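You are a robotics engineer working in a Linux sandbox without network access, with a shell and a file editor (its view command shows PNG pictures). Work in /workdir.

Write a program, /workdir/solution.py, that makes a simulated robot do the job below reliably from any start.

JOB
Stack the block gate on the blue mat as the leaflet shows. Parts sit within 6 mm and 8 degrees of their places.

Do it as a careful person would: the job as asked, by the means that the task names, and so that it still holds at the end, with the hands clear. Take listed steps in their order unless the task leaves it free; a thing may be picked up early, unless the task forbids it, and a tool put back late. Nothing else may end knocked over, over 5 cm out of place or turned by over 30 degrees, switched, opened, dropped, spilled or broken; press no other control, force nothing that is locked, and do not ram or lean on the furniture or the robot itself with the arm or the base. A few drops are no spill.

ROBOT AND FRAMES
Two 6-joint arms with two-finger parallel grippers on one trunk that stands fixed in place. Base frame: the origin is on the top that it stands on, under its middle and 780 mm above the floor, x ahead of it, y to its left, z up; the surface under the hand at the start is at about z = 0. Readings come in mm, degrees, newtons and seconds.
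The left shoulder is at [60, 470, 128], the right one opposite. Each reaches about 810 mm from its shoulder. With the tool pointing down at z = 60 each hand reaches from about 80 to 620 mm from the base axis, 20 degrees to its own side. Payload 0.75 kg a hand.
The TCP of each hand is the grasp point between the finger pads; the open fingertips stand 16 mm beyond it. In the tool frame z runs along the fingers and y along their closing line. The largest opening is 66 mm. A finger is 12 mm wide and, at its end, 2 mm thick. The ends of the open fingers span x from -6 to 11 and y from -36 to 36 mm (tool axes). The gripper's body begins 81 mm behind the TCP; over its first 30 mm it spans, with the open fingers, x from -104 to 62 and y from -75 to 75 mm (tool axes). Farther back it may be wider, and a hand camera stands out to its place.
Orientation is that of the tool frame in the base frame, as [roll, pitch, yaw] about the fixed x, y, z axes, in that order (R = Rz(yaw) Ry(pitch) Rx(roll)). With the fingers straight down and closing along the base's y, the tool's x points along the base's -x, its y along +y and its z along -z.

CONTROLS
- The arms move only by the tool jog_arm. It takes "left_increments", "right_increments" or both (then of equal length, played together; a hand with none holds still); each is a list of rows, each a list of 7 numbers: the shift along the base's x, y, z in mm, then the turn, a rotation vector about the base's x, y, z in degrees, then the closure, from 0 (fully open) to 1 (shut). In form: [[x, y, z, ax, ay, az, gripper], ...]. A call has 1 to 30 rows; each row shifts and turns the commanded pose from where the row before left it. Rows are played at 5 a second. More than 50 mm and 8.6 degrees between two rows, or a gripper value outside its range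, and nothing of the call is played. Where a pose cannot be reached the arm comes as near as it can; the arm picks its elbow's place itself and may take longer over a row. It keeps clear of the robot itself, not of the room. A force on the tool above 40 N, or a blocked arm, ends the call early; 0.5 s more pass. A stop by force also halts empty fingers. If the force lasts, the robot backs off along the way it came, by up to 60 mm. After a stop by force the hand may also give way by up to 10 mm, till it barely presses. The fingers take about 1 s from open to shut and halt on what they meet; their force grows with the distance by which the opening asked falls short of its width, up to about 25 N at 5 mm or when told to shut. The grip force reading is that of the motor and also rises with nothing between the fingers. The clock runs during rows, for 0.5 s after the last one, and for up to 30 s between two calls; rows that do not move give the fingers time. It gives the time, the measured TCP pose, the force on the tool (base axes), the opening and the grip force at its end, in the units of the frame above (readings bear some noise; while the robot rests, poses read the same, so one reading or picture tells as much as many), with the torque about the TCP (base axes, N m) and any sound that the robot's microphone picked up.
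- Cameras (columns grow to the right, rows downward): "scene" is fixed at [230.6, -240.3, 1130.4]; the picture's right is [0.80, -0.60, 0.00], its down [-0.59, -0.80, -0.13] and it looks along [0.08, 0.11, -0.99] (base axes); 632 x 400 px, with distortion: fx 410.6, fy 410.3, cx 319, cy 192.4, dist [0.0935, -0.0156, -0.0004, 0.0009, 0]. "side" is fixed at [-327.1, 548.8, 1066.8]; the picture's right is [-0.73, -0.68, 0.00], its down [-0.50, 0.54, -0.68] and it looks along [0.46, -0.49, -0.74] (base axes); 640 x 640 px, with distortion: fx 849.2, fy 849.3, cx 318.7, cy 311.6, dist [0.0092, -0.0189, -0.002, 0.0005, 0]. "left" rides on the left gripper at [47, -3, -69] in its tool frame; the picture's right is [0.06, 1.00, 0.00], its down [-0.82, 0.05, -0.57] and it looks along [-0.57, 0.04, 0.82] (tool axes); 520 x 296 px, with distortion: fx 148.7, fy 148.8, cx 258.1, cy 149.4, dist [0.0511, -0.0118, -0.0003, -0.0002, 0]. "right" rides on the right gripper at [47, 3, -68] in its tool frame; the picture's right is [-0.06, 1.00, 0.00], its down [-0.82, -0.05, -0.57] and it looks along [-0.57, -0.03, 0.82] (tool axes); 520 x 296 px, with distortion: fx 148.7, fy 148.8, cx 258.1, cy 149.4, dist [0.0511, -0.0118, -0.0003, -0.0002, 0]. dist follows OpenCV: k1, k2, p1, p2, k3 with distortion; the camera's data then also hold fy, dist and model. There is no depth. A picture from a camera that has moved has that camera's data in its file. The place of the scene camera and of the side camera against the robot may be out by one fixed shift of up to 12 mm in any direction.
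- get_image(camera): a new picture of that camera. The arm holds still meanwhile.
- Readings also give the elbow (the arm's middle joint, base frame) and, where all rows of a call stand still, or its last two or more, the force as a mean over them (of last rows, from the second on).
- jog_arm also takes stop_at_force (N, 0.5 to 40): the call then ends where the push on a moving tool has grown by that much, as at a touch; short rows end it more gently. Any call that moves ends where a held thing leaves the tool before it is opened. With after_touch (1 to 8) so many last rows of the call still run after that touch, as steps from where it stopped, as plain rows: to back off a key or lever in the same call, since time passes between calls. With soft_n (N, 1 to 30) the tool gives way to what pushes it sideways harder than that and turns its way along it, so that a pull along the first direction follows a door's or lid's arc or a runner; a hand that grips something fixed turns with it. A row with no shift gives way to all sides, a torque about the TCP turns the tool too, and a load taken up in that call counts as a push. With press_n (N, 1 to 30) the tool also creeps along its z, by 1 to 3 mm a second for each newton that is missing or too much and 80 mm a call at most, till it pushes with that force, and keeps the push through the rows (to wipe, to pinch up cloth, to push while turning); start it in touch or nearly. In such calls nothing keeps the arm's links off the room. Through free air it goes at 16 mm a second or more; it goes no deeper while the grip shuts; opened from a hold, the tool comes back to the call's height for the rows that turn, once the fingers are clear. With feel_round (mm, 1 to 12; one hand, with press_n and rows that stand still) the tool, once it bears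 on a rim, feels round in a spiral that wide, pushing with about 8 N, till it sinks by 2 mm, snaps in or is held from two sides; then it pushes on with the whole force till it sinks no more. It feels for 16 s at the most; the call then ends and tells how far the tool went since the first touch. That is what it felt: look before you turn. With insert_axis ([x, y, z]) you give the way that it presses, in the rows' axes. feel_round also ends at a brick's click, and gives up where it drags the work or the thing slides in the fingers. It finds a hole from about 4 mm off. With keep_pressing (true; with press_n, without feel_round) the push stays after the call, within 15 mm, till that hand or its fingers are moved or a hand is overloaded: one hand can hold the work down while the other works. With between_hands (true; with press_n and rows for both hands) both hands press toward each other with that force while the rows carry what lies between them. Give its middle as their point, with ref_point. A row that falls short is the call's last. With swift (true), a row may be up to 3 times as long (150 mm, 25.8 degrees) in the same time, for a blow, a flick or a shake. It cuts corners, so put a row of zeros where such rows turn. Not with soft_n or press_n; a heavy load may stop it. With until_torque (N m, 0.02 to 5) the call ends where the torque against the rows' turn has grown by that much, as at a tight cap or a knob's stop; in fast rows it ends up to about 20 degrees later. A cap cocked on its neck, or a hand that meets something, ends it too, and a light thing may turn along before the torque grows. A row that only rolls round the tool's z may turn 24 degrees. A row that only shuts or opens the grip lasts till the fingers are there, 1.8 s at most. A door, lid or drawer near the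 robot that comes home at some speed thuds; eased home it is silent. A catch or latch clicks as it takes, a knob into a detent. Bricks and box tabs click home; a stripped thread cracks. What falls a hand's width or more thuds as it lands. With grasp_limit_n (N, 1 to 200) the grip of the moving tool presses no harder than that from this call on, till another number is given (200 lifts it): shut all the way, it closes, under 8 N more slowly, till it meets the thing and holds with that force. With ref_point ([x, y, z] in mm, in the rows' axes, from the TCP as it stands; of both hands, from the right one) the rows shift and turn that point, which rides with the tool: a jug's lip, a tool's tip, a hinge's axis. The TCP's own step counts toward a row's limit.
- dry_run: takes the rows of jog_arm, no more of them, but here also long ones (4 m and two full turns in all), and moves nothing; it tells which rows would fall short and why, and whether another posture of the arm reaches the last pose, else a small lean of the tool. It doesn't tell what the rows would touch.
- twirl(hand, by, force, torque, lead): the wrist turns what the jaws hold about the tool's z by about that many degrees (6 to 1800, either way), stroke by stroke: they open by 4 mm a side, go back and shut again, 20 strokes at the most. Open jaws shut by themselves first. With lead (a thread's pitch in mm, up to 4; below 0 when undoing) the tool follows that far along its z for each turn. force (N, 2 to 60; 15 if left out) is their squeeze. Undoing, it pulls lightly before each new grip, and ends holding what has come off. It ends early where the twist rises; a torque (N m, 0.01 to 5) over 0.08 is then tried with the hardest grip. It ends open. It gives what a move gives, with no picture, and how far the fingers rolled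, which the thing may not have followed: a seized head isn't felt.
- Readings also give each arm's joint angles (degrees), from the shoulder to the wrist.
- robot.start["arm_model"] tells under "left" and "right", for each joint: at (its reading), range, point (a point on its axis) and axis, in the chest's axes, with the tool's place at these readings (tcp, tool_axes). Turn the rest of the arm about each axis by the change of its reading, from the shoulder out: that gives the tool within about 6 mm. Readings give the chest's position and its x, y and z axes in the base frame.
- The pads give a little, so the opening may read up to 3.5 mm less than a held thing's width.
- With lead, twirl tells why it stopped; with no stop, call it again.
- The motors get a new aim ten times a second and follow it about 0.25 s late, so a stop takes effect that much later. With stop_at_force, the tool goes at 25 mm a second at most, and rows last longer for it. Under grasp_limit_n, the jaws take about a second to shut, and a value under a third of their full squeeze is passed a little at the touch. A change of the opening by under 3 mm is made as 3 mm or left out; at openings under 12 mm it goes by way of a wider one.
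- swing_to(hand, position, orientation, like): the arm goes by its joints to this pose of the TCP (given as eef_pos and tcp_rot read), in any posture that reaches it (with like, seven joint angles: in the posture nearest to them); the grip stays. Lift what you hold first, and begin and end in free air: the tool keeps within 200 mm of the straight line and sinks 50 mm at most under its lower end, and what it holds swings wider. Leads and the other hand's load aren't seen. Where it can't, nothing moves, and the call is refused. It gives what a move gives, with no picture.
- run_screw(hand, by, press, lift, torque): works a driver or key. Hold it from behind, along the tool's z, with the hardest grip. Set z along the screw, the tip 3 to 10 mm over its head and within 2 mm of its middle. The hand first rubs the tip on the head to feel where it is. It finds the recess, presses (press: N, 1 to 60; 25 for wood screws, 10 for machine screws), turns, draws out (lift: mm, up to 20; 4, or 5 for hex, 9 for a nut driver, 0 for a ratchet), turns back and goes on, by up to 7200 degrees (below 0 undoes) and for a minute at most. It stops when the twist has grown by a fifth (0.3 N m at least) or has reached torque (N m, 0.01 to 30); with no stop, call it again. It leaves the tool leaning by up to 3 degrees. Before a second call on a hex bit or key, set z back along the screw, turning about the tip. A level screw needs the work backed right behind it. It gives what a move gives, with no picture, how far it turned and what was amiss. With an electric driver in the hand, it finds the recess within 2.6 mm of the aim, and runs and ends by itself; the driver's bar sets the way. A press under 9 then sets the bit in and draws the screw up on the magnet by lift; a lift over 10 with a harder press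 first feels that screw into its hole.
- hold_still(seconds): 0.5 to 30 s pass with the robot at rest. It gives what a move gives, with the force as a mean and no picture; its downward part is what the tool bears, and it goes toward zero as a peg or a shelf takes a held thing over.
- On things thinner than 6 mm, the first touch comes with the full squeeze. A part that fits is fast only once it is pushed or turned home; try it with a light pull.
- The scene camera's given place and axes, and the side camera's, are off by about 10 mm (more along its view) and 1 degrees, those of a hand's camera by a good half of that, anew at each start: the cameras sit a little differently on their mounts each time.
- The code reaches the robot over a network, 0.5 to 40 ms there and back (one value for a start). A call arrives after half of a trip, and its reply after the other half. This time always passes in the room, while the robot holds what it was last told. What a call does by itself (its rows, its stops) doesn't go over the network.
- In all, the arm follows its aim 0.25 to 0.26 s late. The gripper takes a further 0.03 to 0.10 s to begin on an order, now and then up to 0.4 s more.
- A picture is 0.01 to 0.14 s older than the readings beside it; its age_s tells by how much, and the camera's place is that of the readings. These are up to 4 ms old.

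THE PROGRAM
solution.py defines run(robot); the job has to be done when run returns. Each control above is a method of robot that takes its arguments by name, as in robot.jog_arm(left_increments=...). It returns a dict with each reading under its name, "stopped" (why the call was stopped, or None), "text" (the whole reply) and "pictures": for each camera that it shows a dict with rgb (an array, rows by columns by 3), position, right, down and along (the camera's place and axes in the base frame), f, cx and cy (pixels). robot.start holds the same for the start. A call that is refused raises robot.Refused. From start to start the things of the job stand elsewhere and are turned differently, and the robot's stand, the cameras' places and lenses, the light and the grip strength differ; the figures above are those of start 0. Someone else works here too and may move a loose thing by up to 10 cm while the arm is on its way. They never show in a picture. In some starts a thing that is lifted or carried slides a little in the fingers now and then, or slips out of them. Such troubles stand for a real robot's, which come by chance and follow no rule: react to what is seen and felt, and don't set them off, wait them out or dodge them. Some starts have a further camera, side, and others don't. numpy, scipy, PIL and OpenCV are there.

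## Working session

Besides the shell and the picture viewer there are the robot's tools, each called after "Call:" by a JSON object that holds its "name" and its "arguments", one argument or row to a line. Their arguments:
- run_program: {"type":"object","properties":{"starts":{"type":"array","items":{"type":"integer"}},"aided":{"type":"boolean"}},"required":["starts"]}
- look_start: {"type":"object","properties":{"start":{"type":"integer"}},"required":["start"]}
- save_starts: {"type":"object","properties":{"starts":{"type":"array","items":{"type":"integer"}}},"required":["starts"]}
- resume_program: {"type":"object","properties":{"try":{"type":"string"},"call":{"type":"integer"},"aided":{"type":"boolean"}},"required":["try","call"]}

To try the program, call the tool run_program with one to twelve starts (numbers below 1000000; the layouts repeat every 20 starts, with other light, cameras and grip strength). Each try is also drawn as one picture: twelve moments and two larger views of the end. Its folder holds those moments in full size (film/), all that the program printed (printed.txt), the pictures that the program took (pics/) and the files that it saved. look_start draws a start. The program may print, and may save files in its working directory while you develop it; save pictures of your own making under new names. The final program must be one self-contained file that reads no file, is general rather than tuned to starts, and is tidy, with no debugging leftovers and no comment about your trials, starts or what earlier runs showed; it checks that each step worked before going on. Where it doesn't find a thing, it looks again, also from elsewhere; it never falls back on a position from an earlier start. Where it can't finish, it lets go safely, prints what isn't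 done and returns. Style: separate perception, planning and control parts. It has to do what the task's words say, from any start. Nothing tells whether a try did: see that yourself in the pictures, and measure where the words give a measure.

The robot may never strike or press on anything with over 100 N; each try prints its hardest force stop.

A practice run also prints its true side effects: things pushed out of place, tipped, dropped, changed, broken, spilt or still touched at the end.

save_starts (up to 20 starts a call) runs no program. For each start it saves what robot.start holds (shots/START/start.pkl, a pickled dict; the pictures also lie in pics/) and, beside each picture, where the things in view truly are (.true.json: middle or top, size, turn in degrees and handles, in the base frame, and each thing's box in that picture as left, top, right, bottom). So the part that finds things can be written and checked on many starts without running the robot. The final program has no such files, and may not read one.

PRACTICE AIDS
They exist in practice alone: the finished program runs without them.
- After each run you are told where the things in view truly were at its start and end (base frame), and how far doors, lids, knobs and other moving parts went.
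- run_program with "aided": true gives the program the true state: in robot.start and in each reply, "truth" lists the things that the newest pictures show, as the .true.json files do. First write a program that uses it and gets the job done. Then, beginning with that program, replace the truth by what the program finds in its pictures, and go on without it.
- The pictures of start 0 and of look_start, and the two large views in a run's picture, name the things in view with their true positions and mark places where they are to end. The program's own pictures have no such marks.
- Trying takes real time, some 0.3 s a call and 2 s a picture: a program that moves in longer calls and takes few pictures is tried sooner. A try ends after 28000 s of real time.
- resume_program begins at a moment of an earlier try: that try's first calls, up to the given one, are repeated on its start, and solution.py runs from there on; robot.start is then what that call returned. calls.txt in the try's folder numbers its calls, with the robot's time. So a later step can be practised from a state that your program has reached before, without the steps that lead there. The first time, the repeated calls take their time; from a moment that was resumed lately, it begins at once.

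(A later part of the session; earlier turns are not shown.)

```bash
cd /workdir; ls; wc -l src/*.py tmp/fake.py; cat src/0_base.py
```

```text
__pycache__
mk.sh
pics
runs
shots
solution.py
src
start0
tmp
  170 src/0_base.py
  592 src/1_perception.py
  321 src/2_planning.py
  401 src/3_control.py
   33 src/9_dev.py
  105 tmp/fake.py
 1622 total
"""Stack the block gate of the leaflet with two arms, guided by the hand cameras.

Perception fits box outlines to the hand pictures and keeps the blocks and the
arms' reading errors in one Kalman filter.  Planning picks the next block, the
grip and the route from that map.  Control drives the soft joints, and looks
again before and after every grasp and every release.

Lengths are in mm, angles in radians, and poses are 4 x 4 matrices.
"""
import itertools
from dataclasses import dataclass
from functools import partial

import cv2
import numpy as np
from scipy.linalg import block_diag
from scipy.optimize import least_squares
from scipy.spatial.transform import Rotation

DEG = np.pi / 180

# Half sizes of the shapes as they rest on the mat.
CUBE, UPRIGHT, LYING = (15, 15, 15), (15, 15, 30), (15, 30, 15)

# The leaflet's steps: colour, shape, height of the middle, places along the row.
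LEAFLET = (
    ("green", CUBE, 15, (0,)),
    ("purple", CUBE, 15, (46, -46)),
    ("green", CUBE, 15, (78, -78)),
    ("blue", UPRIGHT, 60, (46, 0, -46)),
    ("red", LYING, 105, (31, -31)),
    ("green", CUBE, 135, (0,)),
    ("purple", CUBE, 135, (46, -46)),
    ("green", CUBE, 165, (0,)),
)


# ================================================================== geometry

def rotation(vector):
    return cv2.Rodrigues(np.array(vector, float))[0]


def make_pose(position=(0, 0, 0), axes=np.eye(3)):
    pose = np.eye(4)
    pose[:3, :3], pose[:3, 3] = axes, position
    return pose


def level_pose(position, yaw):
    return make_pose(position, rotation((0, 0, yaw)))


def nearest_rotation(matrix):
    left, _, right = np.linalg.svd(np.array(matrix, float))
    return left @ right


def transform(pose, points):
    return points @ pose[:3, :3].T + pose[:3, 3]


def nudged(pose, twist):
    """The pose shifted by twist[:3] and turned about its origin by twist[3:]."""
    return make_pose(pose[:3, 3] + twist[:3], rotation(twist[3:]) @ pose[:3, :3])


def shifted(pose, shift):
    return make_pose(pose[:3, 3] + shift, pose[:3, :3])


def raised(pose, rise):
    return shifted(pose, (0, 0, rise))


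def twist_between(start, end):
    turn = cv2.Rodrigues(end[:3, :3] @ start[:3, :3].T)[0].ravel()
    return np.concatenate([end[:3, 3] - start[:3, 3], turn])


def yaw_of(pose):
    return np.arctan2(pose[1, 0], pose[0, 0])


def wrapped(angle, period=2 * np.pi):
    return (angle + period / 2) % period - period / 2


def length(vectors):
    return np.linalg.norm(vectors, axis=-1)


def lattice(*axes):
    return np.stack(np.meshgrid(*axes, indexing="ij"), -1).reshape(-1, len(axes))


class Chain:
    """Kinematics of one arm, with the errors that its readings may have."""

    MOVING = [0, 1, 3, 4, 5, 6]     # the entries of a joint reading that move
    ELBOW, ROLL = 2, 5
    # Spread of the errors: joint offsets, sag, the stand's place, the hand's
    # seat, and a rest that drifts with the posture.
    DRIFT = np.repeat([0.8, 0.25 * DEG], 3)
    SPREAD = np.concatenate([np.repeat([1.0 * DEG, 2.2 * DEG, 0.8 * DEG, 3.0], 3),
                             np.repeat([1.0, 0.5 * DEG], 3), DRIFT])

    def __init__(self, start, side):
        model = start["arm_model"][side]
        chest = make_pose(start["chest position"], nearest_rotation(start["chest axes"]).T)
        axes = np.array(model["axis"])[self.MOVING] @ chest[:3, :3].T
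        self.axes = axes / length(axes)[:, None]
        self.points = transform(chest, np.array(model["point"])[self.MOVING])
        self.zero = np.array(model["at"])[self.MOVING] * DEG
        self.tool = chest @ make_pose(model["tcp"], nearest_rotation(model["tool_axes"]).T)
        self.limits = np.array(model["range"])[self.MOVING].T * DEG + [[4 * DEG], [-4 * DEG]]
        self.limits[0, self.ELBOW] = 28 * DEG
        self.shoulder = self.points[1]
        self.errors = np.zeros(len(self.SPREAD))

    def nominal(self, joints):
        """The tool pose that these joint readings stand for, and its Jacobian."""
        moved, axes, points = np.eye(4), [], []
        for axis, point, angle in zip(self.axes, self.points, joints - self.zero):
            axes.append(moved[:3, :3] @ axis)
            points.append(transform(moved, point))
            turn = rotation(axis * angle)
            moved = moved @ make_pose(point - turn @ point, turn)
        tool = moved @ self.tool
        return tool, np.vstack([np.cross(axes, tool[:3, 3] - points).T, np.transpose(axes)])

    def sensitivity(self, joints):
        """The nominal pose, and the twist that each error adds to it."""
        tool, jacobian = self.nominal(joints)
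        sag = (jacobian * jacobian[2] / 400)[:, [1, 2, 4]]
        seat = np.kron(np.eye(2), tool[:3, :3])
        return tool, np.hstack([jacobian, sag, np.eye(6, 3), seat, np.eye(6)])

    def actual(self, joints):
        tool, sensitivity = self.sensitivity(joints)
        return nudged(tool, sensitivity @ self.errors)

    def solve(self, goal, joints):
        """Joint readings near the given ones that bring the hand to the goal, or nearest."""
        weight = np.repeat([1.0, 60.0], 3)
        joints = np.clip(joints, *self.limits)
        for _ in range(25):
            tool, sensitivity = self.sensitivity(joints)
            miss = weight * twist_between(nudged(tool, sensitivity @ self.errors), goal)
            jacobian = sensitivity[:, :6] * weight[:, None]
            step = np.linalg.lstsq(jacobian, miss, rcond=1e-4)[0]
            free = np.clip(joints + 1e-3 * step, *self.limits) == joints + 1e-3 * step
            if not free.all():
                step = np.linalg.lstsq(jacobian * free, miss, rcond=1e-4)[0]
            size = np.abs(step).max()
            joints = np.clip(joints + step / max(1, size / 0.4), *self.limits)
            if size < 1e-4:
                break
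        return joints

    def bearing(self, point):
        return np.arctan2(*(point[:2] - self.shoulder[:2])[::-1])

    def posture(self, goal):
        """Joint readings for a goal, with the elbow up and the wrist least rolled."""
        waist = self.bearing(goal[:3, 3])
        roll = wrapped(waist - np.arctan2(-goal[0, 1], goal[1, 1]))
        return self.solve(goal, np.array([waist, 20 * DEG, 90 * DEG, 0, 70 * DEG, roll]))
```

```bash
cd /workdir; cat src/2_planning.py
```

```text
# ================================================================== planning

PINCH = np.array([3.0, 0, 8])       # the point of the tool frame that is put on a block
WIDE, NARROW, FULL = 52, 43, 66     # openings
HOVER = 75                          # height of the first look above a grip
CARRY_FLOOR = 80                    # the lowest point of a travelling hand or block
SITE = np.array([300.0, 10, 0])     # where both hands reach a gate well


def hand_pose(point, heading, lean):
    """Fingers down on the point, leaning towards the camera's side."""
    axes = rotation((0, 0, heading)) @ rotation((0, -lean, 0)) @ np.diag([-1.0, 1, -1])
    return make_pose(point - axes @ PINCH, axes)


def grip_on(pose, half, heading, lean, by_end):
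    """The hand on a resting block: near the top of an upright one, else by middle or end."""
    point = pose[:3, 3] + (0, 0, 12 * (half == UPRIGHT))
    if by_end and half == LYING:
        point = point - 12 * np.array([np.cos(heading), np.sin(heading), 0])
    return hand_pose(point, heading, lean)


def box_points(half):
    return lattice(*[np.linspace(-size, size, 1 + size // 5) for size in half])


def hand_points(arm, opening):
    """Points on the fingers, their bases, the gripper's body and the camera."""
    finger = np.array([(x, opening / 2 + y, 16 - back)
                       for back in (0, 5, 10, 16, 23, 30, 38, 46, 54)
                       for x in np.linspace(-1.8 - 0.36 * back, 8.5 + 0.18 * back, 3)
                       for y in (0.1 * back, 2 + 0.5 * back)])
    bases = lattice(np.linspace(-28, 32, 5), np.linspace(-1, 1, 9) * (opening / 2 + 36), (-45, -63))
    body = lattice(np.linspace(-104, 62, 11), np.linspace(-75, 75, 10), (-81,))
    sides = lattice((-104, 62), np.linspace(-75, 75, 10), (-96, -111, -135))
    camera = arm.mount[:3, 3] + lattice((-12, 12), (-20, 0, 20), (-12, 12))
    return np.vstack([finger, finger * (1, -1, 1), bases, body, sides, camera])


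def clearance(points, blocks):
    """The least distance from the points to the blocks, taken as standing on the mat."""
    least = np.inf
    for block in blocks:
        local = (points - block.middle) @ block.pose[:3, :3]
        beyond = np.column_stack([np.abs(local[:, :2]), local[:, 2]]) - block.half
        least = min(least, (length(np.maximum(beyond, 0)) + np.minimum(beyond.max(1), 0)).min())
    return least


def strain(arm, hand):
    """A cost for the posture that a hand pose needs; infinite if there is no good one."""
    joints = arm.chain.posture(hand)
    _, _, elbow, forearm, pitch, roll = joints / DEG
    miss = twist_between(arm.chain.actual(joints), hand)
    near_points = transform(hand, np.vstack([lattice((-104, 62), (-75, 0, 75), (-81,)), (0, 0, -200)]))
    cramped = length(near_points[:, :2] - arm.chain.shoulder[:2]).min() < 105
    if (length(miss[:3]) > 0.5 or length(miss[3:]) > 0.5 * DEG or cramped
            or not 36 < elbow < 160 or pitch < 15 or abs(forearm) > 100 or abs(roll) > 140):
        return np.inf
    return max(0, 62 - elbow) + 2 * max(0, elbow - 140) + 0.1 * abs(roll)


def risk(scene, arm, hand, opening, but):
    """A cost for what the hand might touch at a pose or on its way down there."""
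    points = transform(hand, hand_points(arm, opening))
    room = clearance(points, scene.resting(but))
    if room < 0 or points[:, 2].min() < 1:
        return np.inf
    low = transform(hand, hand_points(arm, opening + 8))
    low = low[(low[:, 2] > 8) & (low[:, 2] < 66)]
    return 0.8 * max(0, 11 - room) ** 2 + 2.0 * scene.unproven(low).sum()


def reach_cost(arm, hand, rise):
    return 0.5 * strain(arm, hand) + 0.5 * strain(arm, raised(hand, rise))


@dataclass(eq=False)
class Slot:
    colour: str
    half: tuple
    place: np.ndarray           # in the gate's frame, whose y runs along the row
    tries: int = 0

    @property
    def outward(self):
        """The way along the row away from a close neighbour; zero where there is none."""
        offset = self.place[1]
        return np.sign(offset) * (abs(offset) in (31, 78))


class Gate:
    """The leaflet's places, counted from the green cube that stands at the site."""

    EASE = 1.0                  # widens the leaflet's narrow gaps
    GOOD, PASSABLE = (3.0, 3.5 * DEG), (5.2, 7 * DEG)

    def __init__(self, scene):
        self.scene, self.begun = scene, 0
        self.slots = [Slot(colour, half, np.array([0.0, offset, height]))
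                      for colour, half, height, offsets in LEAFLET for offset in offsets]
        self.frame = make_pose(SITE)
        self.follow_anchor(65, 20 * DEG)

    def follow_anchor(self, distance=6, angle=8 * DEG):
        anchor = self.occupant(self.slots[0], (distance, angle))
        if anchor:
            self.frame = level_pose(anchor.middle * (1, 1, 0), wrapped(yaw_of(anchor.pose), np.pi / 2))

    def pose(self, slot):
        return self.frame @ make_pose(slot.place + (0, self.EASE * slot.outward, 0))

    def occupant(self, slot, limits):
        place = transform(self.frame, slot.place)
        period = np.pi if slot.half == LYING else np.pi / 2
        for block in sorted(self.scene.resting(), key=lambda block: length(block.middle - place)):
            turn = wrapped(yaw_of(block.pose) - yaw_of(self.frame), period)
            if ((block.colour, block.half) == (slot.colour, slot.half)
                    and length(block.middle - place) < limits[0] and abs(turn) < limits[1]):
                return block
        return None

    def seated(self):
        """The slots that are filled, with their blocks; the newest must sit well."""
        filled = {}
        for index, slot in enumerate(self.slots):
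            exacting = index >= self.begun and slot.tries < 3
            block = self.occupant(slot, self.GOOD if exacting else self.PASSABLE)
            if block:
                filled[slot] = block
        return filled

    def empty_slots(self):
        seated = self.seated()
        return [slot for slot in self.slots if slot not in seated]

    def begin(self, slot):
        slot.tries += 1
        self.begun = max(self.begun, self.slots.index(slot))

    def spares(self):
        seated = list(self.seated().values())
        return [block for block in self.scene.resting(*seated) if block.colour != "other"]

    def in_the_way(self, slot):
        """The job's blocks that lie in the slot, above it or where the fingers must go."""
        pose, spares = self.pose(slot), self.spares()
        body = transform(pose, box_points(slot.half) * (1, 1, 0.9))
        fingers = transform(pose, lattice(np.linspace(-45, 45, 10), (-12, 0, 12), (slot.half[2] - 20,)))
        return [block for block in self.scene.resting() if block.colour != "other" and (
            clearance(np.vstack([body, fingers]), [block]) < 1 if block in spares
            else block.foot > pose[2, 3] and clearance(body, [block]) < -3)]

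    def lacks_blocks(self):
        have = [block.colour for block in self.scene.blocks]
        need = [slot.colour for slot in self.slots]
        return any(have.count(colour) < need.count(colour) for colour in need)


@dataclass(eq=False)
class Move:
    cost: float
    arm: object
    block: Block
    grip: np.ndarray            # the hand, in the frame of the block as it lies now
    opening: float
    risk: float
    goal: np.ndarray
    half: tuple                 # the block's shape at the goal
    in_hand: np.ndarray         # the goal's frame as the hand will hold it
    slot: Slot = None


def plan_transfer(scene, blocks, goals, half, failed_grips):
    """The cheapest arm, block, grip and goal, or None."""
    moves = []
    for arm, block in itertools.product(scene.arms, blocks):
        uprighting = block.half != half
        leans = [(40, -50), (46, -44)] if uprighting else [(0, 0), (10, 10), (20, 20), (30, 30)]
        for pick_lean, put_lean in leans:
            grips = grip_options(scene, arm, block, pick_lean * DEG, uprighting, failed_grips)
            pick = min(grips, key=lambda option: option[0])
            if pick[0] == np.inf:
                continue
            put = min(put_options(scene, arm, block, goals, half, put_lean * DEG),
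                      key=lambda option: option[0])
            _, grip, opening, danger = pick
            _, goal, hand = put
            cost = (pick[0] + put[0] + 0.4 * pick_lean + 0.05 * length(goal[:3, 3] - block.middle)
                    - 0.2 * np.sign(arm.chain.shoulder[1]) * goal[1, 3])
            moves.append(Move(cost, arm, block, np.linalg.inv(block.pose) @ grip, opening, danger,
                              goal, half, np.linalg.inv(hand) @ goal))
    return min((move for move in moves if move.cost < np.inf), key=lambda move: move.cost, default=None)


def grip_options(scene, arm, block, lean, by_end, failed_grips):
    yield (np.inf,)
    if length(block.middle[:2] - arm.chain.shoulder[:2]) > 720:
        return
    for quarter in (1, 3) if block.half == LYING else range(4):
        heading = yaw_of(block.pose) + quarter * np.pi / 2
        grip = grip_on(block.pose, block.half, heading, lean, by_end)
        cost = reach_cost(arm, grip, 50)
        cost += 25 * sum(length(twist_between(grip, failed) * np.repeat([1, 100], 3)) < 14
                         for failed in failed_grips)
        if cost < np.inf:
            for opening in (WIDE, NARROW):
                danger = risk(scene, arm, grip, opening, block)
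                yield cost + danger + (WIDE - opening), grip, opening, danger


def put_options(scene, arm, block, goals, half, lean):
    for goal, turn in itertools.product(goals, (-np.pi / 2, np.pi / 2)):
        hand = grip_on(goal, half, yaw_of(goal) + turn, lean, False)
        cost = reach_cost(arm, hand, 45)
        if cost < np.inf:
            cost += risk(scene, arm, hand, NARROW, block)
        yield cost, goal, hand


def free_goals(scene, gate, near, half, but):
    """Poses on the clearest stretches of bare mat near a point, away from the gate."""
    disc = np.array([(radius * np.cos(angle), radius * np.sin(angle), 6)
                     for radius in (0, 25, 45) for angle in np.arange(0, 360, 45) * DEG])
    rated = []
    for spot in lattice(np.arange(170, 520, 30.0), np.arange(-440, 360, 30.0), (0,)):
        if abs(spot[1] - gate.frame[1, 3]) > 160 and length(spot - near) < 420:
            room = clearance(spot + disc, scene.resting(but))
            if room > 0:
                rated.append((length(spot - near) - 4 * min(room, 40)
                              + 30 * scene.unproven(spot + disc).sum(), tuple(spot)))
    return [level_pose(np.add(spot, (0, 0, half[2])), yaw * DEG)
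            for _, spot in sorted(rated)[:4] for yaw in (0, 45, 90, 135)]


def plan_aside(scene, gate, block, failed_grips):
    """A move onto bare mat; a fallen pillar is stood up if there is room for that."""
    for half in dict.fromkeys([UPRIGHT if block.colour == "blue" else block.half, block.half]):
        goals = free_goals(scene, gate, block.middle, half, block)
        move = goals and plan_transfer(scene, [block], goals, half, failed_grips)
        if move:
            return move
    return None


def plan_for_slot(scene, gate, slot, failed_grips):
    """The move that fills the slot, or else one that prepares for it; None if there is none."""
    blockers = gate.in_the_way(slot)
    spares = [block for block in gate.spares() if block.colour == slot.colour]
    ready = [block for block in spares if block.half == slot.half and not scene.is_loaded(block)
             and all(blocker is block for blocker in blockers)]
    move = plan_transfer(scene, ready, [gate.pose(slot)], slot.half, failed_grips)
    if move:
        move.slot = slot
        return move
    crowd = [other for other in gate.spares()
             if any(length(other.middle - block.middle) < 70 for block in spares)]
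    fallen = [block for block in spares if block.half != slot.half]
    for block in sorted(blockers or fallen + crowd, key=lambda block: -block.top):
        move = not scene.is_loaded(block) and plan_aside(scene, gate, block, failed_grips)
        if move:
            return move
    return None


def plan_put_down(scene, gate, arm, block):
    """A goal on bare mat for the block in the hand, as it sits there now; or None."""
    options = []
    for goal in free_goals(scene, gate, arm.pose()[:3, 3] * (1, 1, 0), block.half, block):
        for turned in (goal, nudged(goal, (0, 0, 0, 0, 0, np.pi))):
            hand = turned @ np.linalg.inv(block.pose)
            options.append((reach_cost(arm, hand, 45) + risk(scene, arm, hand, NARROW, block), turned))
    cost, goal = min(options, key=lambda option: option[0], default=(np.inf, None))
    return goal if cost < np.inf else None


def moving_points(scene, arm, opening):
    """Points on the hand and on what it holds, in the tool frame."""
    points, block = hand_points(arm, opening), scene.held_by(arm)
    return np.vstack([points, transform(block.pose, box_points(block.half))]) if block else points


def sweep(points, start, end):
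    """The points all along a straight move."""
    way = twist_between(start, end)
    steps = 2 + int((length(way[:3]) + 60 * length(way[3:])) / 15)
    return np.vstack([transform(nudged(start, share * way), points) for share in np.linspace(0, 1, steps)])


def passing_rise(scene, points, start, end):
    """How far a level move must be raised to pass over the blocks."""
    swept = sweep(points, start, end)
    return next(rise for rise in itertools.count(16, 6)
                if clearance(swept + (0, 0, rise), scene.resting()) > 13)


def plan_route(scene, arm, goal, opening):
    """Up, across and down to the goal, as low as is safe."""
    points, start = moving_points(scene, arm, opening), arm.pose()
    for floor in range(CARRY_FLOOR, 240, 20):
        ends = [raised(end, max(0, floor - transform(end, points)[:, 2].min())) for end in (start, goal)]
        if clearance(sweep(points, *ends), scene.resting()) > 12:
            break
    return ends + [goal]


def plan_viewpoint(scene, arms, spot, distance=175):
    """An arm and a hand pose that look down on a spot of the table, or None."""
    options = []
    for arm, lean in itertools.product(arms, np.array([0, 12, 24, 36]) * DEG):
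        hand = hand_pose(np.array([*spot[:2], 15.0]), arm.chain.bearing(spot), lean)
        hand = shifted(hand, -distance * hand[:3, 2])
        while clearance(transform(hand, hand_points(arm, FULL)), scene.resting()) < 25:
            hand = shifted(hand, -10 * hand[:3, 2])
        options.append((strain(arm, hand) + 0.5 * lean / DEG
                        + 0.1 * length(spot[:2] - arm.chain.shoulder[:2]), arm, hand))
    cost, arm, hand = min(options, key=lambda option: option[0])
    return (arm, hand) if cost < np.inf else None
```

```bash
cd /workdir; cat src/3_control.py
```

```text
# =================================================================== control

class Setback(Exception):
    """A step went otherwise than planned; the builder looks again and replans."""


class Arm:
    """Drives one arm by its joints, and commands past their friction."""

    def __init__(self, robot, side):
        self.robot, self.side = robot, side
        self.chain = Chain(robot.start, side)
        self.mount = make_pose((47, 0, -69))    # until the fingers have shown better
        self.closure = 0.0
        self.aim = None                         # the commanded pose, where it is known
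        self.direction = np.zeros(6)            # each joint's last way, from -1 to 1
        self.trim = np.zeros((2, 6))            # the learnt part of the lag, by direction
        self._read(robot.start)

    def pose(self):
        return self.chain.actual(self.joints)

    def is_gripping(self):
        return self.closure > 0.9 and 24 < self.opening < 34

    def picture(self):
        return self.robot.get_image(camera=self.side)["pictures"][self.side]

    def move(self, *goals, pace=36.0, learn=True):
        """Take the hand through the goals in straight lines, at pace mm a row."""
        start, joints, legs = self.joints, self.joints, []
        for goal in goals:
            way = twist_between(self.chain.actual(joints), goal)
            if goal is goals[-1] or length(way[:3]) > 2:
                legs.append([self._row(step) for step in self._line(joints, goal, pace)])
                joints = legs[-1][-1][0]
        self._play([[row for _, parts in leg for row in parts] for leg in legs] + [[self._still()]])
        moved = (np.abs(self.direction) == 1) & (np.abs(joints - start) > 0.08 * DEG)
        if length(self.pose()[:3, 3] - self.chain.actual(joints)[:3, 3]) > 20:
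            self.aim = None
            raise Setback("the hand did not get where it was sent")
        if learn:
            miss = np.clip(joints - self.joints, -0.6 * DEG, 0.6 * DEG)
            self.trim[(self.direction > 0).astype(int), np.arange(6)] += 0.7 * miss * moved

    def set_opening(self, opening):
        """Open or shut the fingers, and wait until they have stopped."""
        self.closure = float(1 - opening / FULL)
        for _ in range(3):
            self._play([[self._still()]])
            if self.opening > opening - 3 if opening else self.opening < 34:
                return

    def take_over(self, rise):
        """Lift the hand and restate its command, which is unknown at first and after a stop."""
        inward = (self.chain.shoulder - self.pose()[:3, 3])[:2] * 0.001 * max(0, rise - 45)
        steps = 1 + int(rise / 20)
        self._read(self.robot.jog_arm(**{self.side + "_increments": [
            [*(inward / steps).tolist(), float(rise / steps), 0, 0, 0, self.closure]] * steps}))
        aim = self.chain.nominal(self.joints + self._lag(self.joints, np.zeros(6)))[0]
        angles = Rotation.from_matrix(aim[:3, :3]).as_euler("xyz", degrees=True)
        reply = self.robot.swing_to(hand=self.side, position=aim[:3, 3].tolist(),
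                                    orientation=angles.tolist(), like=self.reading)
        self._read(reply)
        self.aim, self.direction = aim, np.zeros(6)

    def _line(self, joints, goal, pace):
        """Joint readings along a straight line that starts and ends gently."""
        start = self.chain.actual(joints)
        way = twist_between(start, goal)
        far = length(way[3:]) > 20 * DEG or length(way[:3]) > 120
        end = self.chain.posture(goal) if far else self.chain.solve(goal, joints)
        rows = max(length(way[:3]) / pace, length(way[3:]) / (6.5 * DEG),
                   np.abs(end - joints).max() / (9 * DEG))
        count = int(np.ceil(rows + min(1.5, 2 * rows)))
        index = np.arange(max(count, 1))
        speeds = np.minimum(1, np.minimum(0.45 + 0.55 * index, 0.3 + 0.4 * index[::-1]))
        for share in np.cumsum(speeds)[:-1] / speeds.sum():
            between = joints + share * (end - joints)
            axes = self.chain.actual(between)[:3, :3] if far else nudged(start, share * way)[:3, :3]
            yield self.chain.solve(make_pose(start[:3, 3] + share * way[:3], axes), between)
        yield end

    def _lag(self, joints, direction):
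        """How far the command must lead each joint that last moved this way."""
        lever = length(self.chain.nominal(joints)[0][:2, 3] - self.chain.shoulder[:2])
        lifting = np.clip(0.9 + 0.007 * (lever - 340), 0.4, 2.6)
        back = np.array([-0.15, -lifting, -1.0, -0.17, -0.2, -0.15]) * DEG + self.trim[0]
        forth = np.array([0.15, -0.2, -0.15, 0.17, 0.2, 0.15]) * DEG + self.trim[1]
        return back + (forth - back) * (direction + 1) / 2

    def _row(self, joints):
        """The rows that take the command on to these joint readings."""
        self.direction = np.clip(self.direction + (joints - self.planned) / (0.04 * DEG), -1, 1)
        aim = self.chain.nominal(joints + self._lag(joints, self.direction))[0]
        step = twist_between(self.aim, aim) / np.repeat([1, DEG], 3)
        parts = 1 + int(max(length(step[:3]) / 49, length(step[3:]) / 8.4))
        self.aim, self.planned = aim, joints
        return joints, [[*(step / parts).tolist(), self.closure]] * parts

    def _still(self):
        return [0, 0, 0, 0, 0, 0, self.closure]

    def _play(self, legs):
        """Send the legs in as few calls as possible, breaking between legs if need be."""
        calls = [[]]
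        for leg in legs:
            if len(calls[-1]) + len(leg) > 30:
                calls.append([])
            calls[-1] += leg
        for rows in calls:
            for first in range(0, len(rows), 30):
                reply = self.robot.jog_arm(**{self.side + "_increments": rows[first:first + 30]})
                self._read(reply)
                if reply["stopped"]:
                    self.aim = None
                    raise Setback(reply["stopped"])

    def _read(self, reply):
        """Take the joints from a reply, refined by its finer reading of the tool."""
        self.reading = list(reply[self.side + "_joint angles"])
        joints = np.array(self.reading)[Chain.MOVING] * DEG
        axes = Rotation.from_euler("xyz", reply[self.side + "_tcp_rot"], degrees=True).as_matrix()
        tool, jacobian = self.chain.nominal(joints)
        weight = np.repeat([1 / 0.15, 1 / (0.05 * DEG)], 3)
        miss = weight * twist_between(tool, make_pose(reply[self.side + "_eef_pos"], axes))
        rows = jacobian * weight[:, None]
        self.joints = self.planned = joints + np.linalg.solve(
            rows.T @ rows + np.eye(6) / (0.04 * DEG) ** 2, rows.T @ miss)
        self.opening = reply[self.side + "_grip_width"]


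class Builder:
    """Carries out the plan, and checks each step with the cameras."""

    # Spots of the mat that each hand looks at first, and then where else to look.
    SURVEY = {"left": ((210, 310), (330, 290), (340, 200), (220, 200), (290, 100), (300, 10)),
              "right": ((280, -400), (440, -380), (560, -270), (420, -240), (280, -260),
                        (430, -120), (300, -10))}
    SEARCH = lattice(np.arange(160, 700, 125.0), np.arange(-540, 460, 140.0))
    MOST_MOVES = 50

    def __init__(self, robot):
        self.robot = robot
        self.arms = [Arm(robot, side) for side in ("left", "right")]
        self.scene = Scene(self.arms)
        self.gate = None
        self.failed_grips = []

    def build(self):
        """Fill the slots in order until the gate has passed an inspection, or nothing helps."""
        self.survey()
        inspected = searched = False
        for _ in range(self.MOST_MOVES):
            try:
                self.recover()
                if self.gate.lacks_blocks() and not searched:
                    self.search()
                    searched = True
                empty = self.gate.empty_slots()
                if not empty:
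                    if inspected:
                        return
                    self.inspect()
                    inspected = True
                    continue
                move = plan_for_slot(self.scene, self.gate, empty[0], self.failed_grips)
                if not move:
                    if inspected:
                        return
                    self.inspect()
                    inspected, searched = True, False
                    continue
                inspected = False
                searched = searched and self.gate.lacks_blocks()
                self.pick(move)
                self.place(move.arm, move.goal, move.slot)
            except Setback as setback:
                print("Trying again:", setback)

    def survey(self):
        """Look over the mat with each hand, which also shows how its camera sits."""
        for arm in self.arms:
            arm.take_over(max(20, 230 - arm.pose()[2, 3]))
            arm.move(self.rest_pose(arm))
        for arm in self.arms:
            shots = []
            for spot in self.SURVEY[arm.side]:
                viewpoint = plan_viewpoint(self.scene, [arm], np.array(spot, float))
                if viewpoint:
                    arm.move(viewpoint[1])
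                    shots.append((arm.picture(), arm.joints))
            picture, joints = shots[-1]
            axes = nearest_rotation([picture[key] for key in ("right", "down", "along")]).T
            given = np.linalg.inv(arm.chain.nominal(joints)[0]) @ make_pose(picture["position"], axes)
            arm.mount = find_mount([picture for picture, _ in shots], given, arm.opening)
            for picture, joints in shots:
                self.scene.take_in(View(picture, arm, joints, arm.opening))
            if arm is not self.arms[-1]:
                arm.move(self.rest_pose(arm))
        self.gate = Gate(self.scene)

    def look(self, arm):
        self.check_hold(arm)
        self.scene.take_in(View(arm.picture(), arm, arm.joints, arm.opening))
        self.gate.follow_anchor()

    def look_at(self, spot, arms, distance=175):
        viewpoint = plan_viewpoint(self.scene, arms, spot, distance)
        if viewpoint:
            self.travel(*viewpoint, FULL)
            self.look(viewpoint[0])

    def search(self):
        """Look for missing blocks, outwards from where one was last missed."""
        centre = (SITE if self.scene.last_loss is None else self.scene.last_loss)[:2]
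        ring = [centre + 90 * np.array([np.cos(angle), np.sin(angle)])
                for angle in np.arange(0, 360, 90) * DEG]
        for spot in [centre, *ring, *sorted(self.SEARCH, key=lambda spot: length(spot - centre))]:
            if not self.gate.lacks_blocks():
                return
            self.look_at(spot, self.arms)

    def inspect(self):
        """Look at both ends of the gate."""
        for arm in self.arms:
            offset = 85 * np.sign(arm.chain.shoulder[1])
            self.look_at(transform(self.gate.frame, np.array([0, offset, 0])), [arm], 205)

    def rest_pose(self, arm):
        point = np.array([280, 340 * np.sign(arm.chain.shoulder[1]), 215])
        return hand_pose(point, arm.chain.bearing(point), 0)

    def park(self, arm):
        rest = self.rest_pose(arm)
        if length(arm.pose()[:3, 3] - rest[:3, 3]) > 30:
            arm.move(*plan_route(self.scene, arm, rest, arm.opening))

    def travel(self, arm, goal, opening=None):
        """Go to the goal over everything, with the other arm out of the way."""
        for other in self.arms:
            if other is not arm:
                self.park(other)
        route = plan_route(self.scene, arm, goal, max(opening or 0, arm.opening))
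        if opening and opening > arm.opening + 2 and route[0][2, 3] > arm.pose()[2, 3] + 10:
            arm.move(route.pop(0))
        if opening:
            arm.closure = float(1 - opening / FULL)
        arm.move(*route)

    def pick(self, move):
        """Look at the block twice on the way down, grasp it and lift it."""
        arm, block = move.arm, move.block
        self.travel(arm, raised(block.pose @ move.grip, HOVER), move.opening)
        for rise in (36, 0):
            self.look(arm)
            grip = block.pose @ move.grip
            if not block.in_sight or block not in self.scene.blocks:
                self.failed_grips.append(grip)
                if block in self.scene.blocks:
                    self.scene.note_loss(block)
                raise Setback("the block is not where it was")
            if risk(self.scene, arm, grip, move.opening, block) > move.risk + 25:
                raise Setback("something is in the way of the grip")
            aside = grip[:3, 3] - arm.pose()[:3, 3]
            if length(aside[:2]) > 3:
                arm.move(raised(grip, -aside[2]), pace=20)
            arm.move(raised(grip, rise), pace=20)
        if length(arm.pose()[:3, 3] - grip[:3, 3]) > 2.5:
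            arm.move(grip)
        hand = arm.pose()
        arm.set_opening(0)
        if not arm.is_gripping():
            self.failed_grips.append(grip)
            self.scene.note_loss(block)
            arm.set_opening(move.opening)
            raise Setback("the fingers did not close on the block")
        if move.slot:
            self.gate.begin(move.slot)
        self.scene.note_grasp(arm, block, squeezed(np.linalg.inv(hand) @ grip @ move.in_hand), move.half)
        arm.move(raised(hand, 40), pace=20)
        self.look(arm)

    def place(self, arm, goal, slot=None):
        """Bring the held block in from the camera's side, lower it by sight and let go."""
        block = self.scene.held_by(arm)

        def target(shift):
            pose = self.gate.pose(slot) if slot else goal
            return shifted(pose @ np.linalg.inv(block.pose), shift)

        def check():
            self.look(arm)
            hand = target(0)
            if slot and (self.gate.in_the_way(slot) or self.gate.empty_slots()[0] is not slot):
                raise Setback("the gate has changed")
            if strain(arm, hand) + risk(self.scene, arm, hand, NARROW, block) == np.inf:
                raise Setback("the block cannot be set down as it is held")

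        up = np.array([0, 0, 1.0])
        back = target(0)[:3, 0] * (1, 1, 0)
        back *= (90 if slot else 0) / length(back)
        ease = self.gate.frame[:3, 1] * 4 * slot.outward if slot else 0 * up
        rise = passing_rise(self.scene, moving_points(self.scene, arm, 30), target(back), target(ease))
        self.travel(arm, target(back + (rise + 10) * up))
        check()
        if slot:
            arm.move(target(ease + rise * up), pace=25)
            check()
            if length((target(ease)[:3, 3] - arm.pose()[:3, 3])[:2]) > 2:
                arm.move(target(ease + rise * up))
        arm.move(target(ease + 8 * up), pace=15)
        check()
        for gap in (5, 3, 2, 2):
            arm.move(target(gap * up))
            miss = twist_between(arm.pose() @ block.pose, target(0) @ block.pose)
            if length(miss[:2]) < 0.7 and abs(miss[5]) < DEG:
                break
        self.check_hold(arm)
        arm.move(target(-1.0 * up), learn=False)
        gap = arm.pose()[2, 3] - target(0)[2, 3]
        if gap > 1:
            arm.move(target(-(1.0 + gap) * up), learn=False)
        self.release(arm, target(0)[:3] @ block.pose[:, 3])

    def release(self, arm, expected):
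        """Open the fingers, back off upwards and see where the block has come to rest."""
        self.check_hold(arm)
        block, hand = self.scene.held_by(arm), arm.pose()
        roomy = risk(self.scene, arm, hand, WIDE, block) < 15
        pose = hand @ block.pose
        self.scene.note_release(block, level_pose((*pose[:2, 3], expected[2].round()), yaw_of(pose)))
        arm.set_opening(WIDE if roomy else NARROW)
        arm.move(raised(hand, 45), pace=15)
        self.look(arm)

    def check_hold(self, arm):
        if self.scene.held_by(arm) and not arm.is_gripping():
            raise Setback("the block has slipped out of the fingers")

    def recover(self):
        """Bring both arms back to a known command, with empty hands."""
        for arm in self.arms:
            block = self.scene.held_by(arm)
            lost = block and not arm.is_gripping()
            if lost:
                self.scene.note_loss(block)
            if arm.aim is None:
                arm.take_over(45)
            if lost:
                arm.set_opening(WIDE)
                self.look(arm)
            elif block:
                self.look(arm)
                goal = plan_put_down(self.scene, self.gate, arm, block)
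                if goal is not None:
                    self.place(arm, goal)
                else:
                    self.let_go(arm)

    def let_go(self, arm):
        """Lower the held block straight down until it touches, and leave it there."""
        block = self.scene.held_by(arm)
        corners = transform(arm.pose() @ block.pose, box_points(block.half))
        floor = max(floor_under(corner, self.scene.resting()) for corner in corners)
        arm.move(raised(arm.pose(), floor + 1 - corners[:, 2].min()), pace=12, learn=False)
        self.scene.note_loss(block)
        arm.set_opening(NARROW)
        arm.move(raised(arm.pose(), 60), pace=15)

    def finish(self):
        """Leave the hands empty and clear of the gate, and say what is not done."""
        for step in (self.recover, self.recover, *(partial(self.park, arm) for arm in self.arms)):
            try:
                step()
            except (Setback, self.robot.Refused) as trouble:
                print("While clearing the hands:", trouble)
        empty = self.gate.empty_slots() if self.gate else None
        if empty is None:
            print("Not done: the mat could not be surveyed.")
        elif empty:
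            print("Not done:", ", ".join(f"the {slot.colour} block {slot.place[1]:.0f} mm along the row "
                                         f"and {slot.place[2]:.0f} mm up" for slot in empty))
        else:
            print("The gate is stacked.")


def squeezed(pose):
    """A block's pose in the tool frame once the fingers have centred and squared it."""
    axis = pose[:3, np.abs(pose[1, :3]).argmax()]
    turn = np.cross(axis * np.sign(axis[1]), (0, 1, 0))
    return nudged(pose, np.concatenate([(0, -pose[1, 3], 0), turn]))


def run(robot):
    builder = Builder(robot)
    try:
        builder.build()
    except (Setback, robot.Refused) as trouble:
        print("Stopped:", trouble)
    builder.finish()
```

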